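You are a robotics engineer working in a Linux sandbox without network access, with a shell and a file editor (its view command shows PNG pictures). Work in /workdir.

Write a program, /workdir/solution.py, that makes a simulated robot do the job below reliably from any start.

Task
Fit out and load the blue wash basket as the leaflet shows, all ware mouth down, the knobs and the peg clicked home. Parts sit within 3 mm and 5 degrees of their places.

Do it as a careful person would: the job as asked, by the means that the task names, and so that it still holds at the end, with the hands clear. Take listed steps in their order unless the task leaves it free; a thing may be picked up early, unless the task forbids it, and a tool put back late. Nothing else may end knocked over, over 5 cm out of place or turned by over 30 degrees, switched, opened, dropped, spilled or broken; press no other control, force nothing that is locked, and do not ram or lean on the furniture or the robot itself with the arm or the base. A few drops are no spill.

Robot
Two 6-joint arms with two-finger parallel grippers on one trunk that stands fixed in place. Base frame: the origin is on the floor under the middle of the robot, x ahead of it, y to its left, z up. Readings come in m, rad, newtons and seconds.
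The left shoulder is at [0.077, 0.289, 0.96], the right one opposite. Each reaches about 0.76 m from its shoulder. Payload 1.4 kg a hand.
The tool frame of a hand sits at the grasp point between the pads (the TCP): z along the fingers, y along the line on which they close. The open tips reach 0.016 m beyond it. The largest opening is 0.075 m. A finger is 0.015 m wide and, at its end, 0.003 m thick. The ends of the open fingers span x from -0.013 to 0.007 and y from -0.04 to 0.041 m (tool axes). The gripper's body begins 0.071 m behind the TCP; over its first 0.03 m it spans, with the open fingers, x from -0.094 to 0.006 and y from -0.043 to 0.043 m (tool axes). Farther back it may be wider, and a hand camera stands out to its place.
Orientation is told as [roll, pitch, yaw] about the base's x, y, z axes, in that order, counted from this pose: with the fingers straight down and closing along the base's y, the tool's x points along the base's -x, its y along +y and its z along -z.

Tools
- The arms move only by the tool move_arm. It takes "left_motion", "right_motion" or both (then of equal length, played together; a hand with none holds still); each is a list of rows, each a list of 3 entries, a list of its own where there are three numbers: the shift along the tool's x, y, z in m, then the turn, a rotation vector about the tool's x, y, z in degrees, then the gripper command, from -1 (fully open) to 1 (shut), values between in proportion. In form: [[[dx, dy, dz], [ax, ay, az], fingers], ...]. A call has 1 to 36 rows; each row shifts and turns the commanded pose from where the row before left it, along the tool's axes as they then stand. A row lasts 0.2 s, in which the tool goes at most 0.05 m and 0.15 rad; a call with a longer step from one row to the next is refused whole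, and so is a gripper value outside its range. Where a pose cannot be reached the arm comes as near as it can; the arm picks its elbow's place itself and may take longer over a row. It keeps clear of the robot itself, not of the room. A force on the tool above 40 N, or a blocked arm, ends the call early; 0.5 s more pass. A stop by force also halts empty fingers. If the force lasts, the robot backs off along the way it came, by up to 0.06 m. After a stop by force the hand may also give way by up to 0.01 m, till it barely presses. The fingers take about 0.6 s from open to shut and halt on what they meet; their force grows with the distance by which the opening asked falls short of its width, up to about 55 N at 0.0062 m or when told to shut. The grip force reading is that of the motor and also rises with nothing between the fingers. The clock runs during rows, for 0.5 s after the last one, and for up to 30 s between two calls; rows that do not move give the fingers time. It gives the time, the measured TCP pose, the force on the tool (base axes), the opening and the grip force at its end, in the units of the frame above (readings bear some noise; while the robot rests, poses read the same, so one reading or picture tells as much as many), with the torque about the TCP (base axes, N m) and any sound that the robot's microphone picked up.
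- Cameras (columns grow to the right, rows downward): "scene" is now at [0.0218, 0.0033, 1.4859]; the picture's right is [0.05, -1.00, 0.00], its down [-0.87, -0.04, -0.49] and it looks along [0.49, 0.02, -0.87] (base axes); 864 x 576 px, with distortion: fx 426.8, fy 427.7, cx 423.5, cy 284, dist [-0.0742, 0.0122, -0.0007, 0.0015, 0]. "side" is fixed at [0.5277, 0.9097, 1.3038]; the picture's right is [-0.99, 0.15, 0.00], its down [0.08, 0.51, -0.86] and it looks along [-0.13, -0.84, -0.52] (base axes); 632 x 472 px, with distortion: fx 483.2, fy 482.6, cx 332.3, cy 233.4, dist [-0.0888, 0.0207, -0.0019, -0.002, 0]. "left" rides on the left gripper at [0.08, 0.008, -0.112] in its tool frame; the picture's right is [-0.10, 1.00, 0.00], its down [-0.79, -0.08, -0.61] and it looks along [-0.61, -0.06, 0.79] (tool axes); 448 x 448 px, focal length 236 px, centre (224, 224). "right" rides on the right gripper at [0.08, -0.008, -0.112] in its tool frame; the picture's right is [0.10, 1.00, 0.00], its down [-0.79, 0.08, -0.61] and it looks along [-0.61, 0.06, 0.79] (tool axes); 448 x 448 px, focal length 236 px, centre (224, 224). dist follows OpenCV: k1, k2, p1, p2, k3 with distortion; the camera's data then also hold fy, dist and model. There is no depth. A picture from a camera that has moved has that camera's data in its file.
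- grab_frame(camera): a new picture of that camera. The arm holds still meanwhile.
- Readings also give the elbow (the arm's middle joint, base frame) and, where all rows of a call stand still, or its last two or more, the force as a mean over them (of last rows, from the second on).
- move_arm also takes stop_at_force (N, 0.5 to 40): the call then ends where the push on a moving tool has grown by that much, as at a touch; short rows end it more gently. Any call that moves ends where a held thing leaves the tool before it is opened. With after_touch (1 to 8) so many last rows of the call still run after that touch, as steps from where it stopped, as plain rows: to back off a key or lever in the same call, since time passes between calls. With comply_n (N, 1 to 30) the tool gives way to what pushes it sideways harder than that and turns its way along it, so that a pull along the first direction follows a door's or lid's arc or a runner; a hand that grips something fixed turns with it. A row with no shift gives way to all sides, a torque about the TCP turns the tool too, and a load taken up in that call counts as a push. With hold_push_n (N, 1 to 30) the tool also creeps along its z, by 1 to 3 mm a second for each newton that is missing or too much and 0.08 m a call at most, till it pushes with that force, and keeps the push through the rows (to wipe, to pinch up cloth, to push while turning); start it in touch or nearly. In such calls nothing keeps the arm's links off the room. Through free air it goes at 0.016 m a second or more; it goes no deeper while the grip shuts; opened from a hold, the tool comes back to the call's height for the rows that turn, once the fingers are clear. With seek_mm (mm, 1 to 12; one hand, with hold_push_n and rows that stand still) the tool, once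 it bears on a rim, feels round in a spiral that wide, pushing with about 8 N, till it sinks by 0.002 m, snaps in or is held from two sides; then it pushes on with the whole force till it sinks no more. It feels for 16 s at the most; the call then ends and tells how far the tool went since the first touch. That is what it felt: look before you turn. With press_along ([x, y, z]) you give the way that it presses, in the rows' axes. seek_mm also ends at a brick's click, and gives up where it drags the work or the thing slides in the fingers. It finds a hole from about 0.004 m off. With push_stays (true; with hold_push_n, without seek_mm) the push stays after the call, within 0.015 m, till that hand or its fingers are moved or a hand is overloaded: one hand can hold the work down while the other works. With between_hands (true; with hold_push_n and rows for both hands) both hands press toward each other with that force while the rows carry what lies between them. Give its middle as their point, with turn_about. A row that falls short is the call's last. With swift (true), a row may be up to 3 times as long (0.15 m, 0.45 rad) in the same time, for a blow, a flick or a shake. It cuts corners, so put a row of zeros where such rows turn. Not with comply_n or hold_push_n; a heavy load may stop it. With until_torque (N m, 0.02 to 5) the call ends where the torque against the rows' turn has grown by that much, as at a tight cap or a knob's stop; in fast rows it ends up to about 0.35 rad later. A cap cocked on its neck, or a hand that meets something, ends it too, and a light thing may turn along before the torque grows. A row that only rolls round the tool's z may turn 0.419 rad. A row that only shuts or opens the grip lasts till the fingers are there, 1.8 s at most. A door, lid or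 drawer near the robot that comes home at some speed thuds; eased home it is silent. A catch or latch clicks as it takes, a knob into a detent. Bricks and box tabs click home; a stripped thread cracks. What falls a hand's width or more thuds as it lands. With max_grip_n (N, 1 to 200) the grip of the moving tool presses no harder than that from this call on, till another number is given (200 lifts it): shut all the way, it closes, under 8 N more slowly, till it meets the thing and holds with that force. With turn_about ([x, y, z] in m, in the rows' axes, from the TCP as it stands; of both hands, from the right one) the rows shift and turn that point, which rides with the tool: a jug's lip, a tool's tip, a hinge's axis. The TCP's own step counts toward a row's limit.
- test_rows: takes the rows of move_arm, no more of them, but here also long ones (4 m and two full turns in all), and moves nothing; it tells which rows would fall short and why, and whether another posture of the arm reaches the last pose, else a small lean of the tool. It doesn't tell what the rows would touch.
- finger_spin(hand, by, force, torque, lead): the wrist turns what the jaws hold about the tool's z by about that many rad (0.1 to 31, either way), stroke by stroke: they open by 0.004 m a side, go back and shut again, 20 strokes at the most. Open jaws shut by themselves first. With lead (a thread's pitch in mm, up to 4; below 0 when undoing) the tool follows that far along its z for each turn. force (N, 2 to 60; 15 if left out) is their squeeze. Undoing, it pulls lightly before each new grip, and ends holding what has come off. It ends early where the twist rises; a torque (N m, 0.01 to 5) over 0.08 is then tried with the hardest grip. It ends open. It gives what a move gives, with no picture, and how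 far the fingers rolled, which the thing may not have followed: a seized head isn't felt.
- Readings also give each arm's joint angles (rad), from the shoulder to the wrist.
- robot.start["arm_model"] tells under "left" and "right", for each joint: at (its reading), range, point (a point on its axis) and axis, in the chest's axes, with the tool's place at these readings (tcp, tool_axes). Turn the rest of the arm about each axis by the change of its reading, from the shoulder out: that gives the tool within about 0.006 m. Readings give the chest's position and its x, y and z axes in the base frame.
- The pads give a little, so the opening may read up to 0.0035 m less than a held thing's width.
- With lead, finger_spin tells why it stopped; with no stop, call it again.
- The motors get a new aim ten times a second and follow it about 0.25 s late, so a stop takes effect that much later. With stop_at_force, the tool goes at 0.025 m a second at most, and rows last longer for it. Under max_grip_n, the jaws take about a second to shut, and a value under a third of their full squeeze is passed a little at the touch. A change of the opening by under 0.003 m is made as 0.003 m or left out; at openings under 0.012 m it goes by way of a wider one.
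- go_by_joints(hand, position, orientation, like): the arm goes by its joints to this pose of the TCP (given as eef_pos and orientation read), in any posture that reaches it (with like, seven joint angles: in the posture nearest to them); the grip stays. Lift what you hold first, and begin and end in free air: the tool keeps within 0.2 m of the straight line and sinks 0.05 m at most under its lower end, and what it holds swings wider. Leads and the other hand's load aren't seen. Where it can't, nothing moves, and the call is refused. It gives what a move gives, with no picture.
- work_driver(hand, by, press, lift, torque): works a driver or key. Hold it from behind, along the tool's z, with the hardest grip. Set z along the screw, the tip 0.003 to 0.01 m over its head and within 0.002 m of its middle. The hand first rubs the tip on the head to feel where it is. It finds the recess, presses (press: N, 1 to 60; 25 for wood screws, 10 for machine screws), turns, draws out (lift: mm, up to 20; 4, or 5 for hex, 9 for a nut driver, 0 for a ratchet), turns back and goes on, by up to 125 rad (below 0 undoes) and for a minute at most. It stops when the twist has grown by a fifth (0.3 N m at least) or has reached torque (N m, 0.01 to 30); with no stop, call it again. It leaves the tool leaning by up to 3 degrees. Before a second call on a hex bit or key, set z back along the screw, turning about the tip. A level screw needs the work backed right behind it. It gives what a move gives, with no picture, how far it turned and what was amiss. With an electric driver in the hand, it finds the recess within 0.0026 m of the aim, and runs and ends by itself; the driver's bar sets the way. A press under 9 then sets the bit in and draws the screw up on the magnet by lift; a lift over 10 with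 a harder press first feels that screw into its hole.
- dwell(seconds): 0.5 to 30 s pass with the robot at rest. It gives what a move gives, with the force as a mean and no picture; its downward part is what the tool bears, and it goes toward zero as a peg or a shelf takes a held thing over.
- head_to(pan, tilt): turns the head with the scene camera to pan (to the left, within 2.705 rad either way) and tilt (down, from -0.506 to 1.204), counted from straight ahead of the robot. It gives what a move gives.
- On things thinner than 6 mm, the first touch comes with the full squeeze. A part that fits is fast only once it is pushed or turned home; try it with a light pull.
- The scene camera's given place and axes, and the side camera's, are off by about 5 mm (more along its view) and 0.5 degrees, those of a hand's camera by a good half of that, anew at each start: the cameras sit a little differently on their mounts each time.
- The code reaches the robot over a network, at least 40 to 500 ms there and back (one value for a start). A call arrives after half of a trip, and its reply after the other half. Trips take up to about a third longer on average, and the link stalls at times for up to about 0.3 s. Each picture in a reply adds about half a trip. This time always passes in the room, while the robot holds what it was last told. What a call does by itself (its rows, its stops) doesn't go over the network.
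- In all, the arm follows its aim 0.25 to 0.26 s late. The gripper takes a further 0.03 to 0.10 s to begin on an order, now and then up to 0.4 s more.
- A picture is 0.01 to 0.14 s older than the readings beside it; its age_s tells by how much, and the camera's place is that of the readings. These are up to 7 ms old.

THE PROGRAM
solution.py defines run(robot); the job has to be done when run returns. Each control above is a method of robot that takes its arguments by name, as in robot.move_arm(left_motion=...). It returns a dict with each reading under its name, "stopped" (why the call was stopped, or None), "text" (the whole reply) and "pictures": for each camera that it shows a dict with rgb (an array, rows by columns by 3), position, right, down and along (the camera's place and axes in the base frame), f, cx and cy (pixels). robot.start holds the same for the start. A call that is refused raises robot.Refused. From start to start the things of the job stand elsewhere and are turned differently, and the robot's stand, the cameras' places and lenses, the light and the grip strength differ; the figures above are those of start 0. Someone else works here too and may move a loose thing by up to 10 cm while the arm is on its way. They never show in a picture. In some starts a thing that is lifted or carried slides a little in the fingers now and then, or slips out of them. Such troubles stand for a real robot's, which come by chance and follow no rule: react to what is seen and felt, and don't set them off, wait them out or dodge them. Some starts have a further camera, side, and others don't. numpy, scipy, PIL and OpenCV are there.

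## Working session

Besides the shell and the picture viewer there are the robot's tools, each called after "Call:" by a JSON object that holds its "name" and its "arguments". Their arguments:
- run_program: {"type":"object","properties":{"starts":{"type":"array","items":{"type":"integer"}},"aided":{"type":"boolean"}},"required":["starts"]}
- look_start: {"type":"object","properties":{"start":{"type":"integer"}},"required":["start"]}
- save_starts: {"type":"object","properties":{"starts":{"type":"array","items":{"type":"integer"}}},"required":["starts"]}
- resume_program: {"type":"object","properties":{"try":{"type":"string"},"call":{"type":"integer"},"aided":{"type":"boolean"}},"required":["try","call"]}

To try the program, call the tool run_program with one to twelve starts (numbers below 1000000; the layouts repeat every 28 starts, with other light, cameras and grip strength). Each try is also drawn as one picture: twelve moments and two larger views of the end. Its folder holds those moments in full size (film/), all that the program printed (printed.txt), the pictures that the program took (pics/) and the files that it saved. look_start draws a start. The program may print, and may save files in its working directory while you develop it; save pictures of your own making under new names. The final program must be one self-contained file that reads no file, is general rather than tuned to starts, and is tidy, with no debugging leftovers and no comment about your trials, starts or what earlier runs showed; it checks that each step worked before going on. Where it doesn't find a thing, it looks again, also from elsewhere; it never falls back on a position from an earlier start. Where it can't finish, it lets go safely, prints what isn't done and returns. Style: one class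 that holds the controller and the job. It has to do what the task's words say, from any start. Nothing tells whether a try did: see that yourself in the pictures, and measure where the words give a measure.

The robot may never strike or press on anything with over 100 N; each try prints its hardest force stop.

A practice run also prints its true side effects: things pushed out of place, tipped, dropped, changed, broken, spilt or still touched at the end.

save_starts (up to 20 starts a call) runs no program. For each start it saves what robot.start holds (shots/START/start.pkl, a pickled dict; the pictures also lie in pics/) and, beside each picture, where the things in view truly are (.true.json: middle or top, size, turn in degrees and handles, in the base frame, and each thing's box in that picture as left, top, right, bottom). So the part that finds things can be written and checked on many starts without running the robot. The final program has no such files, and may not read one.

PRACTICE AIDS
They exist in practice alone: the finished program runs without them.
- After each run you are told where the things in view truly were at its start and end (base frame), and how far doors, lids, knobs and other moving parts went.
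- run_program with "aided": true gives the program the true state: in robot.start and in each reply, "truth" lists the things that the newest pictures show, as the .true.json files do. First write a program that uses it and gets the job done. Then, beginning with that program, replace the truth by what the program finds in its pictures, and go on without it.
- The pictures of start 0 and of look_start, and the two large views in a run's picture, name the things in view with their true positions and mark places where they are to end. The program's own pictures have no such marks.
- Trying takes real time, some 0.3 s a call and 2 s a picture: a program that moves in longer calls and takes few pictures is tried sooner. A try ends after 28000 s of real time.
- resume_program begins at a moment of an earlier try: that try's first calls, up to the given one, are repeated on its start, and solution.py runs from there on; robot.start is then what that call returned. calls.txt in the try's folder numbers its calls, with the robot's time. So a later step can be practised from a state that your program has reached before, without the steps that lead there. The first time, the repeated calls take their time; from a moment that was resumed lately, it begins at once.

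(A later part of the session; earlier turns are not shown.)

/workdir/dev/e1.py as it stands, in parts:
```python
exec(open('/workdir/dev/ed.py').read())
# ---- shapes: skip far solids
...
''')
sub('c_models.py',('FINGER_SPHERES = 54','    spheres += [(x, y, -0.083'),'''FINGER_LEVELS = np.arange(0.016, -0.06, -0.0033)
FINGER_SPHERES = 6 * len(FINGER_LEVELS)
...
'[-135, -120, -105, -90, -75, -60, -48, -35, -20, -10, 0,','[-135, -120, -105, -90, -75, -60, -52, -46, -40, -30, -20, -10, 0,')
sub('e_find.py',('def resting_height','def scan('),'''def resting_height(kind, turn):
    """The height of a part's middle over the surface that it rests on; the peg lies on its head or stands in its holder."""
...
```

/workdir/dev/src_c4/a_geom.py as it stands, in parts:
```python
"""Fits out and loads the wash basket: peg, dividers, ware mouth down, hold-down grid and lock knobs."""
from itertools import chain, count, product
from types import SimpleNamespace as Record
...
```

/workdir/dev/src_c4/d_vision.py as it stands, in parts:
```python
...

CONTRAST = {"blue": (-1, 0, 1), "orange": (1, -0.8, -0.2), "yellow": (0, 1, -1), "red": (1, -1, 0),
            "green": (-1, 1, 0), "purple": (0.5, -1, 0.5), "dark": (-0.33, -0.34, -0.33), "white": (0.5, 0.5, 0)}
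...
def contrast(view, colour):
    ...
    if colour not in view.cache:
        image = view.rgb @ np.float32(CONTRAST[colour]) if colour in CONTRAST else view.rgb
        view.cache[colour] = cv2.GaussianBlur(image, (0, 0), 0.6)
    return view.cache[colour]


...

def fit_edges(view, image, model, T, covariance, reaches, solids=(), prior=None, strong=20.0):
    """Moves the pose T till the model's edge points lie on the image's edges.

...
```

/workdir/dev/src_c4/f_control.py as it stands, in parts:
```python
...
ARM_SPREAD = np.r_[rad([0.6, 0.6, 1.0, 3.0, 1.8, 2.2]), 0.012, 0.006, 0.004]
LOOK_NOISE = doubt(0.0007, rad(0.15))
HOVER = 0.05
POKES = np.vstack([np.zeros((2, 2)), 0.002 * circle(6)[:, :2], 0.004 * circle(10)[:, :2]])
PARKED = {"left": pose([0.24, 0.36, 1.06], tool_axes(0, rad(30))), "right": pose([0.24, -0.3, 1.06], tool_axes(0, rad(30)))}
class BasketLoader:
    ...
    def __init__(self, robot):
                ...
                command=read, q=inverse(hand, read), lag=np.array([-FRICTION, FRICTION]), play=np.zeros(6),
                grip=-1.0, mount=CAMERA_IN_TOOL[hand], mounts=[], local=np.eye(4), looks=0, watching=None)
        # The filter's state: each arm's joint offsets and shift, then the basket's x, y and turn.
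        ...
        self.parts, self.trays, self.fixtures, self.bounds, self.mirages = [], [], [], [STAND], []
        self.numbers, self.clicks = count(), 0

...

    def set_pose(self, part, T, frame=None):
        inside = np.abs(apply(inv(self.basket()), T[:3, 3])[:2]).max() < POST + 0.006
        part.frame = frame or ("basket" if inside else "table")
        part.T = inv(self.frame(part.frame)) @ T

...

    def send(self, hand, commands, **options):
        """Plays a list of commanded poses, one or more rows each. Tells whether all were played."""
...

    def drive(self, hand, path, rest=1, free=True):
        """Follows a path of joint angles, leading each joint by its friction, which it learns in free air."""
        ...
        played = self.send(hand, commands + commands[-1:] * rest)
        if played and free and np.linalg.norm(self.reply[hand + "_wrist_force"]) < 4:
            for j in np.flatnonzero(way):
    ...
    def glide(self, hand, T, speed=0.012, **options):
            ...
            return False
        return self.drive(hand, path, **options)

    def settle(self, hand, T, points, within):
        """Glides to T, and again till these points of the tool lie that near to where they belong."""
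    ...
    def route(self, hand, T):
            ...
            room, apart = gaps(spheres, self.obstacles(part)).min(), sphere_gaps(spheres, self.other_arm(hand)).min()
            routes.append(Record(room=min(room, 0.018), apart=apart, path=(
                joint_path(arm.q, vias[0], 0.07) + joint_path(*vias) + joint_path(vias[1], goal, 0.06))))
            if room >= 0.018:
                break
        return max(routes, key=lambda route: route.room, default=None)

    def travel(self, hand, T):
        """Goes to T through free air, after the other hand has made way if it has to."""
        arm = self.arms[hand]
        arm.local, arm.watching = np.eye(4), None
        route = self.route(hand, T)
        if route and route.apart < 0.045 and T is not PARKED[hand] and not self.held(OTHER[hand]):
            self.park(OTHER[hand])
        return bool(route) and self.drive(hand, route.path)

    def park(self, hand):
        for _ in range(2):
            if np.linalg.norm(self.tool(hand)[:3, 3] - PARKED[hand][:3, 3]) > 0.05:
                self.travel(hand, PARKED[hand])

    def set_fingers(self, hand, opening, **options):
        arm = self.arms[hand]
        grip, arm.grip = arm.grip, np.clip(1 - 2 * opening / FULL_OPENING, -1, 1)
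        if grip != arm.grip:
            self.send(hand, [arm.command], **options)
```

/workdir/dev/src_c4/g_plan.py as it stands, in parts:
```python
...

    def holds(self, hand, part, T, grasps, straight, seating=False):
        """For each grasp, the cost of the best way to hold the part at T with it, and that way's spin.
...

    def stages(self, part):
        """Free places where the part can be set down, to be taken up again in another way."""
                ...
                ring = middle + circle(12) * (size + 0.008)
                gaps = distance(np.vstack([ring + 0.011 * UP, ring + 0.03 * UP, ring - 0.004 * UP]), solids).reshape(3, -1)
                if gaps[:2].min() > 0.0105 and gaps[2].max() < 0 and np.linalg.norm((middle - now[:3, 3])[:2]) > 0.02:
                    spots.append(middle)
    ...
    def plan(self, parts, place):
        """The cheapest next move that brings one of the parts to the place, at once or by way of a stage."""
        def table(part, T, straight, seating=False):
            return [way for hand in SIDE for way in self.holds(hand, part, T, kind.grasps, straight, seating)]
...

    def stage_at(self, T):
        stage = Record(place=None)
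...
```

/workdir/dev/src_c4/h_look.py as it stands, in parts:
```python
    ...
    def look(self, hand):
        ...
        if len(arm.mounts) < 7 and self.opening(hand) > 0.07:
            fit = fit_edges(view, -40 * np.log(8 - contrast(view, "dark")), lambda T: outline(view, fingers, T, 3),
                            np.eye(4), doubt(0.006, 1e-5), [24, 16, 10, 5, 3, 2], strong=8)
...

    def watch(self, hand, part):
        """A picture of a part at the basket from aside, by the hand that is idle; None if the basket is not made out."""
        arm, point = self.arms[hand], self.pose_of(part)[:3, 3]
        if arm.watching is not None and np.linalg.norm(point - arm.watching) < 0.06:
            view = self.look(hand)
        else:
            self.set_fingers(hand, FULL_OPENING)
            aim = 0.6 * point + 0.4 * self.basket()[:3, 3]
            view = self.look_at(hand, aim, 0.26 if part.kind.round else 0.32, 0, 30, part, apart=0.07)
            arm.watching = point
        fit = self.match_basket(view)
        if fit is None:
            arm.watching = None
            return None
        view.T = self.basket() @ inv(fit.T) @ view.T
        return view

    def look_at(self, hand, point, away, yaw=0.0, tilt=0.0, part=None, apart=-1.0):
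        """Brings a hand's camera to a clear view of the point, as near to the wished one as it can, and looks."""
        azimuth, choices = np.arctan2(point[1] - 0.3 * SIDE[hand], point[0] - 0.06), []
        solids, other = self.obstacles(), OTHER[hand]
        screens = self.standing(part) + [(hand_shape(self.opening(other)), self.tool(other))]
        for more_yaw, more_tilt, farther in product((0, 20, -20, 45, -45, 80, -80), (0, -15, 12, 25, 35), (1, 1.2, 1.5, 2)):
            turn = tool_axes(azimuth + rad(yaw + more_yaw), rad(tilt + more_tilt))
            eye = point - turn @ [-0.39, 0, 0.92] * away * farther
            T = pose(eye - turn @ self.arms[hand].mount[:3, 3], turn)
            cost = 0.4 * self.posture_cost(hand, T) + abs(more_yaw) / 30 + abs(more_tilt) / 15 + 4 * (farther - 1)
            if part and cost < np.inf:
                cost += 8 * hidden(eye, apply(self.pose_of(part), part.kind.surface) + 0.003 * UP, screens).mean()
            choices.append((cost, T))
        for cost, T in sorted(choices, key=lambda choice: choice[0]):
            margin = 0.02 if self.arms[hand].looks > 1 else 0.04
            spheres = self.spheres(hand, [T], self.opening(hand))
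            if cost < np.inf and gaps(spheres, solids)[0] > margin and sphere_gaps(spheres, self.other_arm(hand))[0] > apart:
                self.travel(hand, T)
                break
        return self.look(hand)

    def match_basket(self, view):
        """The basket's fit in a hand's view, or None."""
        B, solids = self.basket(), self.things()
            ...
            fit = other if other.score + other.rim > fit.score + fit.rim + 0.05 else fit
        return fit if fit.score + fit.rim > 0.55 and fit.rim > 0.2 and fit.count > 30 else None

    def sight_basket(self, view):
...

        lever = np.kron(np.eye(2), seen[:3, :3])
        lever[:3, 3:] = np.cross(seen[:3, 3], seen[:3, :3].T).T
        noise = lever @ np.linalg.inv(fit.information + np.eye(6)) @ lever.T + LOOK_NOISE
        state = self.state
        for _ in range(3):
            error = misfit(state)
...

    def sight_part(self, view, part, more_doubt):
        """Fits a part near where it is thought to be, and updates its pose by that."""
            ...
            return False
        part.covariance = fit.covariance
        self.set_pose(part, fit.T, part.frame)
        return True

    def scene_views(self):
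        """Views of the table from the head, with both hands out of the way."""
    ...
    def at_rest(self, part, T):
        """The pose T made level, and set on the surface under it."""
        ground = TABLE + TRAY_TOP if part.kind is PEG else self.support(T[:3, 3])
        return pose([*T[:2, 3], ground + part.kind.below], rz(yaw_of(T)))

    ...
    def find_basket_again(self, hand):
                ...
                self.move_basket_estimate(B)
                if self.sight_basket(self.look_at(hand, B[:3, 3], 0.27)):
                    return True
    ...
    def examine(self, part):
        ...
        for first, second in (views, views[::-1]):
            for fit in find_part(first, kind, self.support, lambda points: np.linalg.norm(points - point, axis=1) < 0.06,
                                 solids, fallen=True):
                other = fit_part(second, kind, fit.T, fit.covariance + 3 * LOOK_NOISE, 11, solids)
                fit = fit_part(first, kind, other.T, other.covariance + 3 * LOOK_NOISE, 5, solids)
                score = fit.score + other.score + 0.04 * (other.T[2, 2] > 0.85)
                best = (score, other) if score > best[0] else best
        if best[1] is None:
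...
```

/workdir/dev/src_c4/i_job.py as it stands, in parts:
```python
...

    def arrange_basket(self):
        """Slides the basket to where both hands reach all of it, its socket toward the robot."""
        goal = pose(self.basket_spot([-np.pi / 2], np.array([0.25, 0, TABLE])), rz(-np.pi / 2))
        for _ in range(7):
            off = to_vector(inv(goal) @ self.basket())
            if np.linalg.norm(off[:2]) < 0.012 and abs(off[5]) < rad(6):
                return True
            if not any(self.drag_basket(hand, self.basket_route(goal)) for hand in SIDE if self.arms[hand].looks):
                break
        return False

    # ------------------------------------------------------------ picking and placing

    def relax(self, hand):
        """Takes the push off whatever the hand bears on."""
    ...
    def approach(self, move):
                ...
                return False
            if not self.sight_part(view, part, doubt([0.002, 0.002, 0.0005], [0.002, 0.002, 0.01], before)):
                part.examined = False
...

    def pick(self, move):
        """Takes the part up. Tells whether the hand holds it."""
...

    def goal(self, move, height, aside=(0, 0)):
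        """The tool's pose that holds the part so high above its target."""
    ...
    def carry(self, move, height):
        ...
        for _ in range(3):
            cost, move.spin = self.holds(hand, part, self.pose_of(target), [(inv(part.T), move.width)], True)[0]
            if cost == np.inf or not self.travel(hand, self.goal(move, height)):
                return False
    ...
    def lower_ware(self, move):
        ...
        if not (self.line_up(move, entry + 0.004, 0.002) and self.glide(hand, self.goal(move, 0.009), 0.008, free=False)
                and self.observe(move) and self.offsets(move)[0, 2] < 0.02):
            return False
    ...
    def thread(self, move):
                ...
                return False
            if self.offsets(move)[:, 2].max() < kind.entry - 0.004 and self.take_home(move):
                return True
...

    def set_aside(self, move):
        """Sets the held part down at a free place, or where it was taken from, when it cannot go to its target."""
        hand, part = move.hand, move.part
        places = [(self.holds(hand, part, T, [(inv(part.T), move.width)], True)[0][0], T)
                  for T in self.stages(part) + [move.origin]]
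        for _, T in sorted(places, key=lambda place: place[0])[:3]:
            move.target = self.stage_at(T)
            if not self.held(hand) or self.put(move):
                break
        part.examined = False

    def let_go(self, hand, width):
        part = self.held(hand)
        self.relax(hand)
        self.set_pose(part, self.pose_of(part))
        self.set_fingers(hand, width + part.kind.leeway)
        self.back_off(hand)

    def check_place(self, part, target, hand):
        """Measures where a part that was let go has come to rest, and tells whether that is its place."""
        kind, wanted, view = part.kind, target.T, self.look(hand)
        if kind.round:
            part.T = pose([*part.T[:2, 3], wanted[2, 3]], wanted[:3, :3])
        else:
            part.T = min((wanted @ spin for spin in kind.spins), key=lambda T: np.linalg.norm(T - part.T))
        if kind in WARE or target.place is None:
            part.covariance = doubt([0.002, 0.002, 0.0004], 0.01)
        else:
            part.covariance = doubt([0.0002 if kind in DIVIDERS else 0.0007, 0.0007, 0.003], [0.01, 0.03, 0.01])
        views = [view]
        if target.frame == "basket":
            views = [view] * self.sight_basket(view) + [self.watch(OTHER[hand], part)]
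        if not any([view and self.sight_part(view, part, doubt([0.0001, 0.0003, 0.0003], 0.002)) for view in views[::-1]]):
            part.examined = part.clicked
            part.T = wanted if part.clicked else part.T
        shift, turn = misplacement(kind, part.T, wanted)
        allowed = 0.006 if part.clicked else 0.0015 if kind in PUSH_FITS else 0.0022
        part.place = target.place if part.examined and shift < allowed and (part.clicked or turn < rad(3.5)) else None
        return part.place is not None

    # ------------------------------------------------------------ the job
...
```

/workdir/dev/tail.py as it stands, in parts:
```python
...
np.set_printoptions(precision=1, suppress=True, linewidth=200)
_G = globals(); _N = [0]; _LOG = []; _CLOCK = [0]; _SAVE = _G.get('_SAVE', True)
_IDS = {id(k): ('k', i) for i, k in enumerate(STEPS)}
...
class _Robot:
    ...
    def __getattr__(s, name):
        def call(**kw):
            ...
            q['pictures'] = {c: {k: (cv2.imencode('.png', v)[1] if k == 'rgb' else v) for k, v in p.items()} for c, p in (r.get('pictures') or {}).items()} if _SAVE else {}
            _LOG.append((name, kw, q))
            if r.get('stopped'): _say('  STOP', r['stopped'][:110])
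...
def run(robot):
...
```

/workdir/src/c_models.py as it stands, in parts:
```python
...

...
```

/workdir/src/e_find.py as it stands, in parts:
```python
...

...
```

View /workdir/v/a.png

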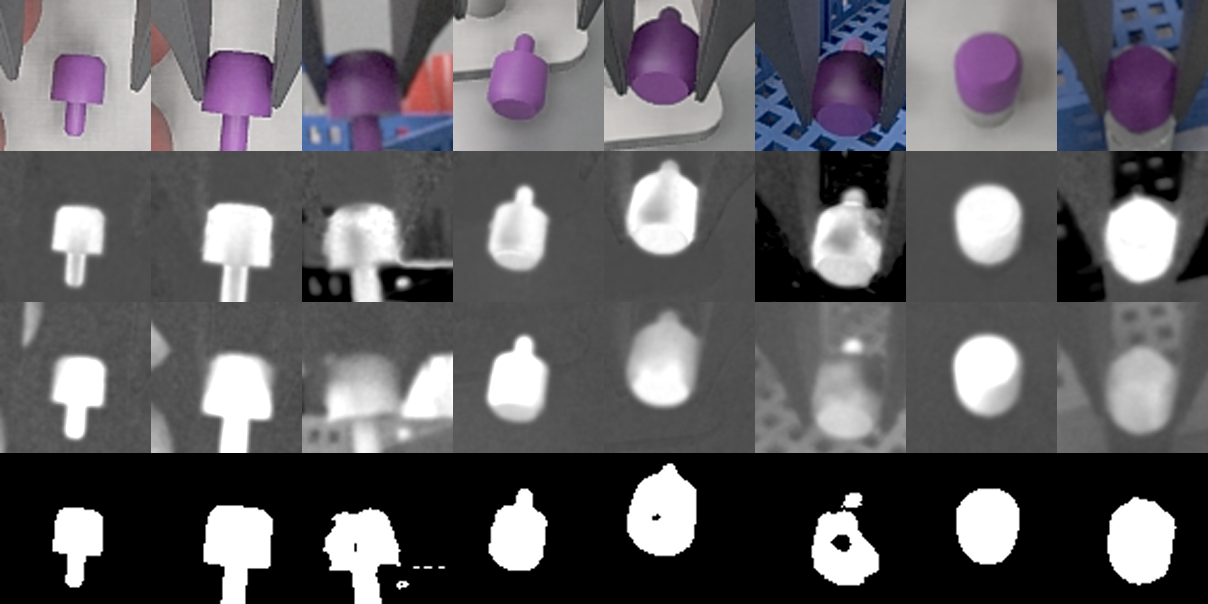

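```bash
cd /workdir; cat > dev/e2.py <<'E'
exec(open('/workdir/dev/ed.py').read())
sub('d_vision.py',('CONTRAST = {','HUES'),'''CONTRAST = {"blue": lambda r, g, b: b - r, "orange": lambda r, g, b: r - 0.8 * g - 0.2 * b,
            "yellow": lambda r, g, b: g - b, "red": lambda r, g, b: r - g, "green": lambda r, g, b: g - r,
            "purple": lambda r, g, b: 70 * np.log((np.minimum(r, b) + 8) / (g + 8)),
            "dark": lambda r, g, b: -40 * np.log(8 + np.maximum(g, b)), "white": lambda r, g, b: (r + g) / 2}
''',
'''        image = view.rgb @ np.float32(CONTRAST[colour]) if colour in CONTRAST else view.rgb
        view.cache[colour] = cv2.GaussianBlur(image, (0, 0), 0.6)
''','''        image = cv2.GaussianBlur(view.rgb, (0, 0), 0.6)
        view.cache[colour] = CONTRAST[colour](*cv2.split(image)) if colour in CONTRAST else image
''')
sub('e_find.py','"steel" if kind in WARE else colour','"steel" if kind.round else colour')
sub('f_control.py','''grip=-1.0, mount=CAMERA_IN_TOOL[hand], mounts=[], local=np.eye(4), looks=0, watching=None)''',
'''synced=False, grip=-1.0, mount=CAMERA_IN_TOOL[hand], mounts=[], local=np.eye(4), looks=0, watching=None)''',
('    def send(self','    def drive('),'''    def take_reply(self, reply):
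        heard = reply["text"].lower().partition("heard")[2]
        self.reply, self.clicks = reply, self.clicks + ("snap" in heard or "click" in heard)
        for hand in SIDE:
            self.take_joints(hand, inverse(hand, self.read_pose(hand)))

    def sync(self, hand):
        """Gives the arm an absolute aim where it stands, so that its commanded pose is known."""
        arm, place = self.arms[hand], self.read_pose(hand)
        with suppress(self.robot.Refused):
            self.take_reply(self.robot.go_by_joints(
                hand=hand, position=self.reply[hand + "_eef_pos"], orientation=self.reply[hand + "_orientation"],
                like=self.reply[hand + "_joint angles"]))
            arm.command, arm.synced = place, True

    def send(self, hand, commands, **options):
        """Plays a list of commanded poses, one or more rows each. Tells whether all were played."""
        arm, rows, last = self.arms[hand], [], self.arms[hand].command
        for T in commands:
            step = to_vector(inv(last) @ T)
            n = int(max(np.linalg.norm(step[:3]) / 0.048, np.linalg.norm(step[3:]) / 0.145)) + 1
            for i in range(n):
                shift = to_pose(step * i / n)[:3, :3].T @ step[:3] / n
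                rows.append([shift.tolist(), np.degrees(step[3:] / n).tolist(), float(arm.grip)])
            last = T
        for i in range(0, len(rows), 36):
            self.take_reply(self.robot.move_arm(**{hand + "_motion": rows[i:i + 36]}, **options))
            if self.reply["stopped"] or "out of reach" in self.reply["text"]:
                arm.command, arm.synced = self.read_pose(hand), False
                self.arms[OTHER[hand]].synced &= not self.reply["stopped"]
                return False
        arm.command = last
        return True

    def make_way(self, hand):
        """Parks the other hand if it has just kept this one from moving. Tells whether it did."""
        crowded = "the other arm" in self.reply["text"] and not self.held(OTHER[hand])
        if crowded:
            self.park(OTHER[hand])
        return crowded

''',
'if played and free and np.linalg','if played and free and arm.synced and np.linalg',
'''        return self.drive(hand, path, **options)

    def settle''','''        return self.drive(hand, path, **options) or self.make_way(hand) and self.drive(hand, path[-2:], **options)

    def settle''',
('            routes.append(Record(room','    def park('),'''            routes.append(Record(room=min(room, 0.018), apart=apart, path=(
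                joint_path(arm.q, vias[0], 0.07) + joint_path(*vias) + joint_path(vias[1], goal, 0.06))))
            if room >= 0.018:
                break
        return max(routes, key=lambda route: route.room, default=None)

    def travel(self, hand, T):
        """Goes to T through free air, after the other hand has made way if it has to and can."""
        arm, parking = self.arms[hand], T is PARKED[hand]
        arm.local, arm.watching = np.eye(4), None
        for _ in range(2):
            if not arm.synced:
                self.sync(hand)
            route = self.route(hand, T)
            if route is None:
                return False
            if route.apart < ARM_GAP and not parking:
                if self.held(OTHER[hand]):
                    return False
                self.park(OTHER[hand])
            if self.drive(hand, route.path):
                return True
            if parking or not self.make_way(hand):
                break
        return False

''',
'HOVER = 0.05\n','HOVER, ARM_GAP = 0.05, 0.055\n')
sub('a_geom.py','from itertools','from contextlib import suppress\nfrom itertools')
sub('g_plan.py',('    def holds(','    def stages('),'''    def holds(self, hand, part, T, grasps, slant):
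        """For each grasp, the cost of the best way to hold the part at T with it, and that way's spin.

        The hand comes from above, with at most that slant. A way in which it would touch something costs over BLOCKED.
        """
        kind, solids, best = part.kind, self.bounds + self.standing(part), []
        for G, width in grasps:
            ways = []
            tools = T @ kind.spins @ G
            usable = (tools[:, 2, 2] < -0.4) & (np.abs(tools[:, 2, 1]) < 0.17 + abs(T[2, 2]) * np.hypot(*T[:2, 2]))
            for spin, tool in zip(kind.spins[usable], tools[usable]):
                lean = np.arccos(min(1, -tool[2, 2]))
                cost = self.posture_cost(hand, tool) + (lean / rad(27 + 23 * slant)) ** 2 + 3 * tool[2, 1] ** 2
                top = self.raised(hand, tool, HOVER, slant) if cost < np.inf else None
                if top is not None:
                    ways.append((cost + 0.3 * self.posture_cost(hand, top) + 6 * max(0, tool[2, 0] - 0.15), spin, tool, top))
            best.append((np.inf, None))
            if ways:
                poses = [X for _, _, tool, top in ways for X in (tool, shifted(tool, (top - tool)[:3, 3] / 2))]
                spheres = self.spheres(hand, poses, width + kind.leeway)
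                room, above = (gaps(spheres, group).reshape(-1, 2).min(1) for group in (solids, [TABLE_TOP] + self.trays))
                body = gaps(spheres[::2, FINGER_SPHERES:], [TABLE_TOP, (kind.form, T)] + self.trays + solids)
                room = np.minimum(room, body - 0.003)
                costs = ([way[0] for way in ways] + 5 * np.maximum(0, 1 - room / 0.012) ** 2
                         + 4 * np.maximum(0, 0.5 - above / 0.004) + BLOCKED * ((room < 0) | (above < -0.006)))
                best[-1] = (costs.min(), ways[costs.argmin()][1])
        return best

''',
'''                if gaps[:2].min() > 0.0105 and gaps[2].max() < 0 and np.linalg.norm((middle - now[:3, 3])[:2]) > 0.02:''',
'''                if (room[:2].min() > 0.0105 and room[2].max() < 0 and np.linalg.norm((middle - now[:3, 3])[:2]) > 0.02
                        and not self.over_basket(middle)):''',
'gaps = distance(np.vstack([ring','room = distance(np.vstack([ring',
('        def table(part, T','    def stage_at'),'''        def table(part, T, slant=0.05):
            return [way for hand in SIDE for way in self.holds(hand, part, T, kind.grasps, slant)]

        def leg(begin, end):
            costs = [a[0] + b[0] for a, b in zip(begin, end)]
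            return min(costs), int(np.argmin(costs))

        kind, moves = parts[0].kind, []
        for part in parts:
            begin = [(cost + 3 * part.tried.count(way), spin) for way, (cost, spin)
                     in enumerate(table(part, self.pose_of(part), 0.05 if part.frame == "basket" else 0.35))]
            end = table(part, self.basket() @ place)
            moves.append((*leg(begin, end), part, begin, end, None))
        if min(move[0] for move in moves) > 7:
            _, _, part, begin, end, _ = min(moves, key=lambda move: min(way[0] for way in move[3]))
            for T in self.stages(part) if part.stagings < 3 else []:
                middle = table(part, T)
                cost, way = leg(begin, middle)
                moves.append((cost + leg(middle, end)[0] + 2, way, part, begin, end, T))
        cost, way, part, begin, _, stage = min(moves, key=lambda move: move[0])
        if cost > BLOCKED:
            return None
        G, width = kind.grasps[way % len(kind.grasps)]
        return Record(part=part, hand=list(SIDE)[way // len(kind.grasps)], grip=begin[way][1] @ G, width=width, way=way,
                      target=Record(frame="basket", T=place, place=place) if stage is None else self.stage_at(stage),
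                      spin=np.eye(4), cost=cost)

''')
sub('f_control.py','''        inside = np.abs(apply(inv(self.basket()), T[:3, 3])[:2]).max() < POST + 0.006
        part.frame = frame or ("basket" if inside else "table")
''','''        part.frame = frame or ("basket" if self.over_basket(T[:3, 3]) else "table")
''','''    def set_pose(''','''    def over_basket(self, point):
        return np.abs(apply(inv(self.basket()), point)[:2]).max() < POST + 0.006

    def set_pose(''','HOVER, ARM_GAP = 0.05, 0.055','HOVER, ARM_GAP, BLOCKED = 0.05, 0.055, 100')
sub('h_look.py','-40 * np.log(8 - contrast(view, "dark"))','contrast(view, "dark")',
('    def watch(','    def match_basket'),'''    def watch(self, hand, part):
        """A picture of a part at the basket from aside, by the hand that is idle; None if the basket is not made out."""
        arm, point = self.arms[hand], self.pose_of(part)[:3, 3]
        if arm.watching is not None and np.linalg.norm(point - arm.watching) < 0.05:
            view = self.look(hand)
        else:
            self.set_fingers(hand, FULL_OPENING)
            view = self.look_at(hand, 0.6 * point + 0.4 * self.basket()[:3, 3], 0.26 if part.kind.round else 0.31,
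                                0, 22, part, aside=True)
            arm.watching = point
        fit = self.match_basket(view)
        if fit is None:
            arm.watching = None
            return None
        if np.linalg.norm((fit.T - self.basket())[:3, 3]) > 0.012 and self.sight_basket(view):
            fit.T = self.basket()
        view.T = self.basket() @ inv(fit.T) @ view.T
        view.doubt = np.linalg.inv(fit.information + np.linalg.inv(doubt(0.004, 0.012)))
        return view

    def look_at(self, hand, point, away, yaw=0.0, tilt=0.0, part=None, aside=False):
        """Brings a hand's camera to a clear view of the point, as near to the wished one as it can, and looks.

        A view from aside leaves the other hand where it is, and crosses that hand's line of sight.
        """
        azimuth, choices, other = np.arctan2(point[1] - 0.3 * SIDE[hand], point[0] - 0.06), [], OTHER[hand]
        screens = self.standing(part) + [(hand_shape(self.opening(other)), self.tool(other))]
        sight = unit(point - (self.tool(other) @ self.arms[other].mount)[:3, 3])
        for more_yaw, lean, farther in product((0, 20, -20, 45, -45, 70, -70, 95, -95), (-10, 0, 10, 20, 30, 38),
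                                               (1, 1.2, 1.5, 2)):
            turn = tool_axes(azimuth + rad(yaw + more_yaw), rad(lean))
            eye = point - turn @ [-0.39, 0, 0.92] * away * farther
            T = pose(eye - turn @ self.arms[hand].mount[:3, 3], turn)
            cost = 0.4 * self.posture_cost(hand, T) + abs(more_yaw) / 30 + abs(lean - tilt) / 15 + 4 * (farther - 1)
            if part and cost < np.inf:
                cost += 8 * hidden(eye, apply(self.pose_of(part), part.kind.surface) + 0.003 * UP, screens).mean()
            choices.append((cost + aside * 4 * (sight @ unit(point - eye)) ** 2, T))

        def clear(T):
            spheres = self.spheres(hand, [T], self.opening(hand), self.held(hand))
            return (gaps(spheres, self.obstacles(self.held(hand)))[0] > (0.02 if self.arms[hand].looks > 1 else 0.04)
                    and (not aside or sphere_gaps(spheres, self.other_arm(hand))[0] > ARM_GAP + 0.02))

        for T in islice((T for cost, T in sorted(choices, key=lambda choice: choice[0]) if cost < np.inf and clear(T)), 6):
            if self.travel(hand, T) or self.reply["stopped"]:
                break
        return self.look(hand)

''',
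'''        part.covariance = fit.covariance
        self.set_pose(part, fit.T, part.frame)
        return True
''','''        step = to_vector(inv(T) @ fit.T) * (part.frame in SIDE)
        part.covariance = fit.covariance + doubt(0.5 * np.linalg.norm(step[:3]), 0.3 * np.linalg.norm(step[3:]))
        self.set_pose(part, fit.T, part.frame)
        return True

    def sight_held(self, view, part, arm_doubt):
        """Fits a held part in a view from aside, and shares the correction between its seat in the fingers and the arm."""
        arm, T = self.arms[part.frame], self.pose_of(part)
        grip_doubt = part.covariance + doubt([0.0008, 0.0002, 0.001], [0.002, 0.015, 0.002], part.T)
        total = grip_doubt + arm_doubt + moved_doubt(view.doubt, inv(T) @ self.basket()) + doubt(0.0003, 0.002)
        fit = track_part(view, part.kind, T, total, arm_doubt + doubt(0.003, 0.02), self.standing(part))
        if fit.score < 0.4:
            return False
        pull = np.linalg.solve(total, to_vector(inv(T) @ fit.T))
        known = np.linalg.solve(total, total - fit.covariance.clip(-1, 1)) @ np.linalg.inv(total)
        arm.local = arm.local @ part.T @ to_pose(arm_doubt @ pull) @ inv(part.T)
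        part.T = part.T @ to_pose(grip_doubt @ pull)
        part.covariance = grip_doubt - grip_doubt @ np.linalg.solve(total + np.linalg.inv(fit.information + np.eye(6)), grip_doubt)
        return True
''',
'''        known = np.linalg.solve(total, total - fit.covariance.clip(-1, 1)) @ np.linalg.inv(total)
''','',
'''        ground = TABLE + TRAY_TOP if part.kind is PEG else self.support(T[:3, 3])
        return pose([*T[:2, 3], ground + part.kind.below], rz(yaw_of(T)))''',
'''        return pose([*T[:2, 3], self.support(T[:3, 3]) + resting_height(part.kind, np.eye(3))], rz(yaw_of(T)))''',
'''                if self.sight_basket(self.look_at(hand, B[:3, 3], 0.27)):''','''                if self.sight_basket(self.look_at(OTHER[hand] if self.held(hand) else hand, B[:3, 3], 0.27)):''',
'''            for fit in find_part(first, kind, self.support, lambda points: np.linalg.norm(points - point, axis=1) < 0.06,
                                 solids, fallen=True):
''','''            fits = find_part(first, kind, self.support, lambda points: np.linalg.norm(points - point, axis=1) < 0.06,
                             solids, fallen=True)
            for fit in fits + [fit_part(first, kind, self.pose_of(part), doubt(0.004, 0.1), 11, solids)]:
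''',
'''                score = fit.score + other.score + 0.04 * (other.T[2, 2] > 0.85)
''','''                score = (fit.score * colour_share(first, kind, fit) + other.score * colour_share(second, kind, other)
                         + 0.04 * (other.T[2, 2] > 0.85 and kind is not PEG))
''')
sub('a_geom.py','chain, count, product','chain, count, islice, product')
sub('d_vision.py','''def fit_edges(''','''def moved_doubt(covariance, T):
    """The covariance of a pose that is fixed to an uncertain one, which lies at T as seen from it."""
    lever = np.kron(np.eye(2), T[:3, :3])
    lever[:3, 3:] = np.cross(T[:3, 3], T[:3, :3].T).T
    return lever @ covariance @ lever.T


def fit_edges(''')
sub('h_look.py',('        lever = np.kron','        state = self.state\n'),'''        noise = moved_doubt(np.linalg.inv(fit.information + np.eye(6)), seen) + LOOK_NOISE
''')
E
python3 dev/e2.py; sed -n '/def approach/,$p' src/i_job.py | wc -l
```

```text
254
```

```bash
cd /workdir; cat > dev/e3.py <<'E'
exec(open('/workdir/dev/ed.py').read())
sub('e_find.py','''    fit.covariance = np.linalg.inv(np.linalg.inv(covariance) + fit.information)
''','''    fit.prior, fit.covariance = covariance, np.linalg.inv(np.linalg.inv(covariance) + fit.information)
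''')
sub('h_look.py','''        view.doubt = np.linalg.inv(fit.information + np.linalg.inv(doubt(0.004, 0.012)))
''','',
'''        return fit if fit.score + fit.rim''','''        view.doubt = np.linalg.inv(fit.information + np.linalg.inv(doubt(0.004, 0.012)))
        return fit if fit.score + fit.rim''',
('    def sight_part(','    def scene_views'),'''    def sight_part(self, view, part, more_doubt, arm_doubt=NO_DOUBT):
        """Fits a part near where it is thought to be, and corrects its pose, and that of an arm that holds it, by that."""
        T, noise = self.pose_of(part), arm_doubt
        if part.frame not in ("table", view.hand):
            noise = noise + moved_doubt(view.doubt, inv(T) @ self.basket()) + doubt(0.0004, 0.002)
        if part.frame in SIDE:
            loose = doubt([0.005, 0.0005, 0.005], [0.01, 0.12, 0.01], part.T)
        elif part.frame == "basket" and part.kind not in WARE:
            loose = doubt([0.002, 0.004, 0.006], [0.05, 0.08, 0.05])
        else:
            loose = doubt([0.012, 0.012, 0], [0, 0, 0.12], T)
        fit = track_part(view, part.kind, T, part.covariance + more_doubt + noise, loose, self.standing(part))
        if fit.score < 0.35:
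            return False
        pull, own = np.linalg.solve(fit.prior, to_vector(inv(T) @ fit.T)), fit.prior - noise
        step = own @ pull
        part.T = part.T @ to_pose(step)
        part.covariance = own - own @ np.linalg.solve(fit.prior + np.linalg.inv(fit.information + np.eye(6)), own)
        if part.frame in SIDE:
            part.covariance += doubt(0.4 * np.linalg.norm(step[:3]), 0.3 * np.linalg.norm(step[3:]))
            self.arms[part.frame].local = self.arms[part.frame].local @ part.T @ to_pose(arm_doubt @ pull) @ inv(part.T)
        return True

''')
sub('f_control.py','LOOK_NOISE = doubt(0.0007, rad(0.15))','LOOK_NOISE, NO_DOUBT = doubt(0.0007, rad(0.15)), np.zeros((6, 6))',
'self.numbers, self.clicks = count(), 0','self.numbers, self.clicks, self.arranged = count(), 0, None')
sub('i_job.py',('    def arrange_basket','    # ----'),'''    def arrange_basket(self):
        """Slides the basket to where both hands reach all of it, its socket toward the robot."""
        goal = pose(self.basket_spot([-np.pi / 2], np.array([0.25, 0, TABLE])), rz(-np.pi / 2))
        for _ in range(7):
            if self.basket_near(goal, 0.012, 6) or not any(
                    self.drag_basket(hand, self.basket_route(goal)) for hand in SIDE if self.arms[hand].looks):
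                break
        self.arranged = self.basket()

    def basket_near(self, T, shift, degrees):
        off = to_vector(inv(T) @ self.basket())
        return np.linalg.norm(off[:2]) < shift and abs(off[5]) < rad(degrees)

''',
'doubt([0.002, 0.002, 0.0005], [0.002, 0.002, 0.01], before)','doubt([0.002, 0.002, 0.0012], [0.003, 0.003, 0.01], before)',
('    def pick(self','    def goal(self'),'''    def grip(self, move):
        """Closes the hand on the part. Tells whether it holds it."""
        hand, part, opening = move.hand, move.part, move.width + move.part.kind.leeway + 0.002
        self.set_fingers(hand, opening)
        if not self.approach(move):
            return False
        move.origin, move.clicks = self.pose_of(part), self.clicks
        goal = move.origin @ move.grip
        reached = self.settle(hand, shifted(goal, 0.022 * UP), PAD[None], 0.0012) and self.glide(hand, goal, 0.008)
        if reached and abs((self.tool(hand) - goal)[2, 3]) > 0.003:
            reached = self.glide(hand, goal, 0.008, free=False) and (self.tool(hand) - goal)[2, 3] < 0.007
        if reached:
            self.set_fingers(hand, 0, max_grip_n=part.kind.squeeze)
        if not (reached and max(0.0014, move.width - 0.008) < self.opening(hand) < move.width + 0.005):
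            self.set_fingers(hand, opening)
            self.back_off(hand)
            part.examined = False
            return False
        self.set_pose(part, move.origin, hand)
        part.T[1, 3], part.width = inv(move.grip)[1, 3], self.opening(hand)
        part.covariance = part.covariance + doubt([0.001, 0.0007, 0.001], 0.03 if part.kind.round else 0.004, part.T)
        return True

    def check_hold(self, hand, view):
        """Measures how the part sits in the fingers now. If it is gone, it is forgotten and the hand opens."""
        part = self.held(hand)
        if self.opening(hand) > max(0.0014, part.width - 0.006):
            self.sight_part(view, part, doubt(0.0003, 0.008 if part.kind.round else 0.002, part.T))
            return True
        self.parts.remove(part)
        self.set_fingers(hand, 0.03)
        return False

    def observe(self, move, aside=True):
        """Measures the part in the hand and the basket, by the hand's own camera and from aside by the other's."""
        hand, part = move.hand, move.part
        view = self.look(hand)
        if not self.check_hold(hand, view):
            return False
        if move.target.frame == "table":
            return True
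        sighted = part.kind is not GRID and self.sight_basket(view)
        second = (aside or not sighted) and self.watch(OTHER[hand], part)
        return second and self.sight_part(second, part, doubt([0.0008, 0.0002, 0.001], [0.002, 0.012, 0.002], part.T),
                                          LOOK_NOISE if sighted else doubt(0.003, 0.01)) or sighted

''',
'''[(inv(part.T), move.width)], True)[0]
            if cost == np.inf or''','''[(inv(part.T), move.width)], 0.3)[0]
            if cost > BLOCKED + 18 or''',
'and self.observe(move) and self.offsets(move)[0, 2] < 0.02):','and self.observe(move, aside=False) and self.offsets(move)[0, 2] < 0.018):',
('            if self.offsets(move)[:, 2].max() < kind.entry - 0.004','    def set_aside'),'''            off = self.offsets(move)
            if off[:, 2].max() < kind.entry - 0.0035 and np.abs(off[:, :2]).max() < 0.0035 and self.take_home(move):
                return True
            self.glide(hand, self.goal(move, kind.entry + 0.009, aside), free=False)
        return False

    def take_home(self, move):
        """Lets a threaded part down to its seat. A peg or knob is pushed till it clicks, unless the hand leans too far."""
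        hand, part, force = move.hand, move.part, 0
        if part.kind not in PUSH_FITS:
            self.glide(hand, self.goal(move, -0.006), 0.006, free=False)
            return self.offsets(move)[:, 2].max() < 0.007
        if self.tool(hand)[2, 2] > -np.cos(rad(28)):
            return True
        seat = shifted(self.tool(hand), -self.offsets(move)[0, 2] * UP)
        for most in (22, 29, 36):
            if self.clicks > move.clicks or self.reply[hand + "_wrist_force"][2] > 32 or self.reply["stopped"]:
                break
            self.push(hand, seat, part.T[:3, 3], np.linspace(force, most, 7)[1:])
            force = most
        self.push(hand, self.tool(hand), part.T[:3, 3], [force / 2, 3])
        part.clicked = self.clicks > move.clicks
        return part.clicked

    def put(self, move):
        """Lifts the held part, carries it to its target and seats it there."""
        hand, kind = move.hand, move.part.kind
        self.back_off(hand)
        if not (self.check_hold(hand, self.look(hand))
                and self.carry(move, 0.016 + (kind.entry if move.target.frame == "basket" else 0.008))):
            return False
        if kind in WARE and move.target.frame == "basket":
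            return self.lower_ware(move)
        if move.target.place is not None:
            return self.thread(move)
        return self.line_up(move, 0.012, 0.002) and self.glide(hand, self.goal(move, -0.002), 0.005, free=False)

''',
('    def set_aside',None),'''    def set_aside(self, move):
        """Sets the held part down at a free place, or where it was taken from, when it cannot go to its target."""
        hand, part = move.hand, move.part
        places = [(self.holds(hand, part, T, [(inv(part.T), move.width)], 0.3)[0][0], T)
                  for T in self.stages(part) + [move.origin]]
        for _, T in sorted(places, key=lambda place: place[0])[:3]:
            move.target = self.stage_at(T)
            if self.put(move) or not self.held(hand):
                break
        else:
            points, solids = apply(self.pose_of(part), part.kind.surface), self.obstacles(part)
            drop = next(d for d in count(0, 0.002) if distance(points - d * UP, solids).min() < 0.002)
            self.glide(hand, shifted(self.tool(hand), -drop * UP), free=False)
        if self.held(hand):
            self.let_go(move)

    def let_go(self, move):
        self.relax(move.hand)
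        self.set_pose(move.part, self.pose_of(move.part))
        self.set_fingers(move.hand, move.width + move.part.kind.leeway)
        self.back_off(move.hand)
        move.part.examined = False

    def check_place(self, part, place, hand):
        """Measures where a part has come to rest in the basket, and tells whether that is its place."""
        kind, sightings = part.kind, 0
        wanted = min((place @ spin for spin in kind.spins), key=lambda T: np.linalg.norm(T - part.T))
        if kind in WARE:
            part.T, part.covariance = pose([*part.T[:2, 3], place[2, 3]]), doubt([0.002, 0.002, 0.0003], 0.008)
        else:
            part.T = shifted(wanted, (part.T - place)[2, 3] * UP * (kind.round and not part.clicked))
            part.covariance = doubt([0.0002 if kind in DIVIDERS else 0.001, 0.001, 0.003], [0.02, 0.03, 0.012])
        for yaw in () if part.clicked else (-35, 35, 0):
            view = self.look_at(hand, self.pose_of(part)[:3, 3], 0.2 if kind.round else 0.28, yaw,
                                0 if kind in WARE else 20, part)
            if self.sight_basket(view):
                sightings += self.sight_part(view, part, NO_DOUBT)
            else:
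                self.find_basket_again(hand)
            if sightings == 2 or sightings and kind in WARE and np.linalg.norm((part.T - place)[:2, 3]) < 0.001:
                break
        off = apply(part.T, kind.feet) - apply(wanted, kind.feet)
        allowed = min(0.0017 + 0.0003 * len(part.tried), 0.0028) if kind in WARE else 0.003
        part.examined = part.clicked or sightings > 0
        seated = np.linalg.norm(off[:, :2], axis=1).max() < allowed and off[:, 2].max() < 0.005 and kind not in PUSH_FITS
        part.place = place if part.clicked or sightings and seated else None
        return part.place is not None

    # ------------------------------------------------------------ the job

    def open_places(self, kind):
        """The empty places for that kind, the farthest from the right hand first."""
        places = [T for T in kind.places if not any(part.place is T for part in self.parts)]
        return sorted(places, key=lambda T: -np.linalg.norm((self.basket() @ T)[:2, 3] - [0.06, -0.3]))

    def next_move(self, kind):
        """The move that goes toward filling an open place, first of all with a part that is nearly there."""
        loose, places = [part for part in self.of_kind(kind) if part.place is None], self.open_places(kind)
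        for part, place in product(loose, places):
            if np.linalg.norm((self.pose_of(part) - self.basket() @ place)[:2, 3]) < 0.025:
                return self.plan([part], place)
        return self.plan(loose, places[0]) if loose else None

    def fit_one(self, kind):
        """One move toward filling the next open place of that kind. Tells whether it is worth going on."""
        if len(self.of_kind(kind)) < len(kind.places):
            self.search(kind)
        for part in self.of_kind(kind):
            if not part.examined and not self.examine(part):
                return True
        if not self.basket_near(self.arranged, 0.03, 12):
            self.arrange_basket()
        move = self.next_move(kind)
        if move is None:
            return False
        move.part.tried.append(move.way)
        if not self.grip(move):
            return True
        move.part.stagings += move.target.place is None
        off = self.offsets(move)[0]
        threaded = kind in PUSH_FITS and np.linalg.norm(off[:2]) < 0.004 and off[2] < kind.entry - 0.002
        if threaded and move.target.place is not None and self.take_home(move) or self.put(move):
            self.let_go(move)
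            if move.target.place is not None:
                self.check_place(move.part, move.target.place, move.hand)
        elif self.held(move.hand):
            self.set_aside(move)
        return True

    def do_step(self, kind):
        for _ in range(3 * len(kind.places) + 5):
            if not self.open_places(kind) or not self.fit_one(kind):
                break
        return not self.open_places(kind)

    def inspect(self):
        """Checks all the ware once more before the grid covers it, and puts right what has shifted."""
        for part in [part for part in self.parts if part.kind in WARE and part.place is not None]:
            self.check_place(part, part.place, "right")
        return all(self.do_step(kind) for kind in WARE)

    def prepare(self):
        if not (self.survey() and self.calibrate("left")):
            return False
        self.arrange_basket()
        return self.calibrate("right")

    def run(self):
        if self.prepare():
            for kind in STEPS:
                if kind is GRID and not self.inspect() or not self.do_step(kind):
                    break
        for hand in SIDE:
            self.park(hand)
        for kind in STEPS:
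            if self.open_places(kind):
                print(f"Not done: {len(self.open_places(kind))} x {kind.name}")


def run(robot):
    BasketLoader(robot).run()
''')
sub('c_models.py',('\n\ndef misplacement',None),'')
sub('../dev/tail.py',
"_wrap('pick', None, lambda j, r, m, mv: _say(' pick'","_wrap('grip', None, lambda j, r, m, mv: _say(' pick'",
"_wrap('observe', None, lambda j, r, m, mv, *a: _say('   O', r,","_wrap('observe', None, lambda j, r, m, mv, *a, **k: _say('   O', bool(r),",
("_wrap('check_place'","def _check"),'''def _true(j, p, place):
    B = _TRUTH.get('wash basket'); c = [t for t in _TRUTH.get('all', []) if p.kind.name.split()[-1] in t['name'] and p.kind.name.split()[0] in t['name']]
    if not B or not c: return ''
    yaw = j.state[20] + wrap(rad(B['yaw']) - j.state[20], np.pi / 2); F = pose([*B['centre'][:2], TABLE], rz(yaw)) @ pose([0, .01, 0])
    return 'TRUE %s' % (min((apply(inv(F), t['centre']) - place[:3, 3] for t in c), key=np.linalg.norm) * 1e3)
_wrap('check_place', None, lambda j, r, m, p, t, *a: _say('CHECK', p.kind.name, r, 'click' if p.clicked else (p.T - t)[:3, 3] * 1e3, _true(j, p, t)))
_wrap('sync', None, lambda j, r, m, h: _say('    g sync', h, j.arms[h].synced, _mm(j.arms[h].command, j.read_pose(h))))
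_wrap('find_basket_again', None, lambda j, r, m, h: _say(' refind', r, _where(j.basket()), round(np.degrees(j.state[20]))))
''',
"            _LOG.append((name, kw, q))\n","""            _LOG.append((name, kw, q))
            if _N[0] > _G.get('_CAP', 900) + _G.get('_CALL', 0): raise RuntimeError('cap')
            if q['pictures'] and r.get('truth'): _TRUTH.update({t['name']: t for t in r['truth']}, all=r['truth'])
""",
"('heard',)): _say('  SOUND', line[:120])","('heard', 'out of reach')): _say('  SOUND', line[-110:])",
"_G = globals();","_TRUTH = {}; _G = globals();",
"            return r or not any(j.held(h) for h in SIDE)","            return r or k in PUSH_FITS",
"        j.do_step = do_step\n","""        j.do_step = do_step
        if '_HOOK' in _G: _HOOK(j)
""")
E
python3 dev/e3.py; cat > dev.sh <<'E'
#!/bin/bash
# [CAP=n] [HOOK=file] dev.sh [only-list|all] [run-dir call]
cd /workdir; echo "_CAP=${CAP:-900}" > dev/_opt.py
[ -n "$1" ] && [ "$1" != all ] && echo "_ONLY='$1'.split(',')" >> dev/_opt.py
[ -n "$2" ] && python3 -c "
import base64,zlib,sys
print('_STATE=%r;_CALL=$3'%base64.b64encode(zlib.compress(open('runs/$2/st%04d.pkl'%$3,'rb').read())))" >> dev/_opt.py
./build.sh dev/_opt.py $HOOK dev/tail.py
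E
cat > dev/h2.py <<'E'
def _HOOK(j):
    p = j.prepare
    def prepare():
        r = p()
        if len(j.of_kind(KNOB)) < 2: j.search(KNOB)
        for part in j.of_kind(KNOB): j.examine(part)
        return r
    j.prepare = prepare
E
CAP=190 HOOK=dev/h2.py ./dev.sh pe; cat dev/p3.py | head -30; python3 -m pyflakes solution.py 2>&1 | head
```

```text
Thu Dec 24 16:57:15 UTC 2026
from p1 import *
for s in map(int,sys.argv[1:]):
  for seed in (0,1):
    t=time.time(); j=world(s,np.random.default_rng(s+100*seed)); goal=pose(j.basket_spot([-np.pi/2],np.array([.25,0,TABLE])),rz(-np.pi/2)); j.state[18:]=[*goal[:2,3],yaw_of(goal)]
    k=PEG; p=j.of_kind(k)[0]; out=[s,(p.T[:2,3]-j.trays[0][1][:2,3]).round(3),round(np.degrees(np.arctan2(p.T[1,2],p.T[0,2])))]
    for i in range(4):
            if not j.open_places(k): break
            m=j.plan([p],j.open_places(k)[0])
            if m is None: out.append('FAIL'); break
            tilt=np.degrees(np.arctan2(np.hypot(*m.grip[:2,2]),-m.grip[2,2]))*np.sign(-m.grip[2,0]); T=j.pose_of(m.target)
            out.append('%s%d:%.0f%s'%(m.hand[0],round(tilt),m.cost,'' if m.target.place is not None else '>%s %d'%((T[:2,3]-j.trays[0][1][:2,3]).round(3),np.degrees(np.arctan2(T[1,2],T[0,2])))))
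            j.set_pose(m.part,j.pose_of(m.target)); m.part.place=m.target.place; m.part.stagings+=m.target.place is None
    print(*out,'t%.0f'%(time.time()-t),flush=True)
python3.13: No module named pyflakes
```

```bash
cd /workdir; cat dev/p1.py | head -40; export OMP_NUM_THREADS=1; (timeout 280 python3 dev/p3.py 0 2 3 4 5 > /tmp/a.txt 2>&1 &); timeout 280 python3 dev/p3.py 6 7 9 10 11; sleep 5; cat /tmp/a.txt
```

```text
from lib import *
import json
class Fake:
    start=pickle.load(open('shots/0/start.pkl','rb'))
NAME={'grid':'hold-down grid','knob':'lock knob'}
def world(s,rng):
    th={}
    for f in glob.glob(f'shots/{s}/pics/*.true.json'):
        for t in json.load(open(f))['things']: th[(t['name'],tuple(t['centre']))]=t
    th=list(th.values()); j=BasketLoader(Fake); b=truths(th,'wash basket')[0]@pose([0,.01,0]); j.state[18:]=[*b[:2,3],yaw_of(b)]
    def add(k,T):
        p=Record(number=next(j.numbers),kind=k,covariance=doubt(.002,.01),place=None,examined=True,stagings=0,tried=[],clicked=False); j.set_pose(p,T); j.parts.append(p)
    for k in STEPS:
        for T in truths(th,NAME.get(k.name,k.name)): add(k,T)
    j.place_trays(); W=j.trays[0][1]
    for k,n in ((PEG,1),(KNOB,1)):
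        while 1:
            p=apply(W,[rng.uniform(-.225,-.13),rng.uniform(-.11,.06),0]); p[2]=j.support(p)+.01
            if distance(p[None]+[0,0,.005],j.things()+j.fixtures)[0]>.021 and distance(p[None],j.trays)[0]>.0095: break
        add(k,pose(p,rz(rng.uniform(0,6.28))@ry(np.pi/2) if k is PEG else None))
    return j
if __name__=='__main__':
  for s in map(int,sys.argv[1:]):
    t=time.time(); j=world(s,np.random.default_rng(s)); goal=pose(j.basket_spot([-np.pi/2],np.array([.25,0,TABLE])),rz(-np.pi/2)); r=j.basket_route(goal)
    out=[s,goal[:2,3].round(3),'route %d room %.0f'%(len(r),1e3*j.basket_room(r).min())]; j.state[18:]=[*goal[:2,3],yaw_of(goal)]
    for k in STEPS:
        out.append('|'+k.name[:2])
        for i in range(8):
            if not j.open_places(k): break
            m=j.plan([p for p in j.of_kind(k) if p.place is None],j.open_places(k)[0])
            if m is None: out.append('FAIL'); break
            tilt=np.degrees(np.arctan2(m.grip[2,0],-m.grip[2,2])); out.append('%s%d:%.0f%s'%(m.hand[0],-tilt,m.cost,'' if m.target.place is not None else '>'+m.target.frame[0]))
            j.set_pose(m.part,j.pose_of(m.target)); m.part.place=m.target.place; m.part.stagings+=m.target.place is None
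    print(*out,'t%.0f'%(time.time()-t),flush=True)
6 [-0.174 -0.052] 133 r64:11 t12
6 [-0.132 -0.103] 44 r0:15>[-0.165 -0.01 ] 150 l-40:11 t20
7 [-0.167  0.039] -81 r90:15>[-0.144 -0.033] 119 l-40:10 t30
7 [-0.163 -0.033] -179 r0:15>[-0.146  0.026] 150 l-40:10 t32
9 [-0.142 -0.061] -143 r0:19>[-0.165 -0.09 ] -90 r60:12 t21
9 [-0.173  0.033] -90 r-90:16>[-0.145 -0.03 ] -90 r64:13 t24
10 [-0.134 -0.075] -62 r90:19>[-0.145 -0.03 ] 119 l-40:10 t36
10 [-0.137 -0.023] -104 r64:13 t18
11 [-0.213 -0.02 ] -144 r-90:15>[-0.165 -0.006] -90 r60:11 t19
11 [-0.212 -0.076] -178 r-90:16>[-0.146 -0.026] -90 r64:13 t15
0 [-0.221 -0.107] -67 r64:13 t18
0 [-0.146 -0.009] 104 r60:11 t18
2 [-0.168  0.014] 68 r90:13>[-0.165 -0.01 ] 90 r64:10 t26
2 [-0.21 -0.01] -64 r0:14>[-0.165 -0.01 ] -90 r64:11 t24
3 [-0.217 -0.07 ] -72 r64:14 t8
3 [-0.195 -0.072] 65 r64:13 t9
4 [-0.135 -0.023] -9 r0:14>[-0.165  0.03 ] -90 r60:11 t33
4 [-0.145  0.008] 78 r90:14>[-0.165 -0.03 ] 90 r60:10 t32
5 [-0.149  0.027] -175 l-40:12 t13
5 [-0.164  0.059] 35 l-90:18>[-0.085  0.43 ] 150 l-40:11 t25
```

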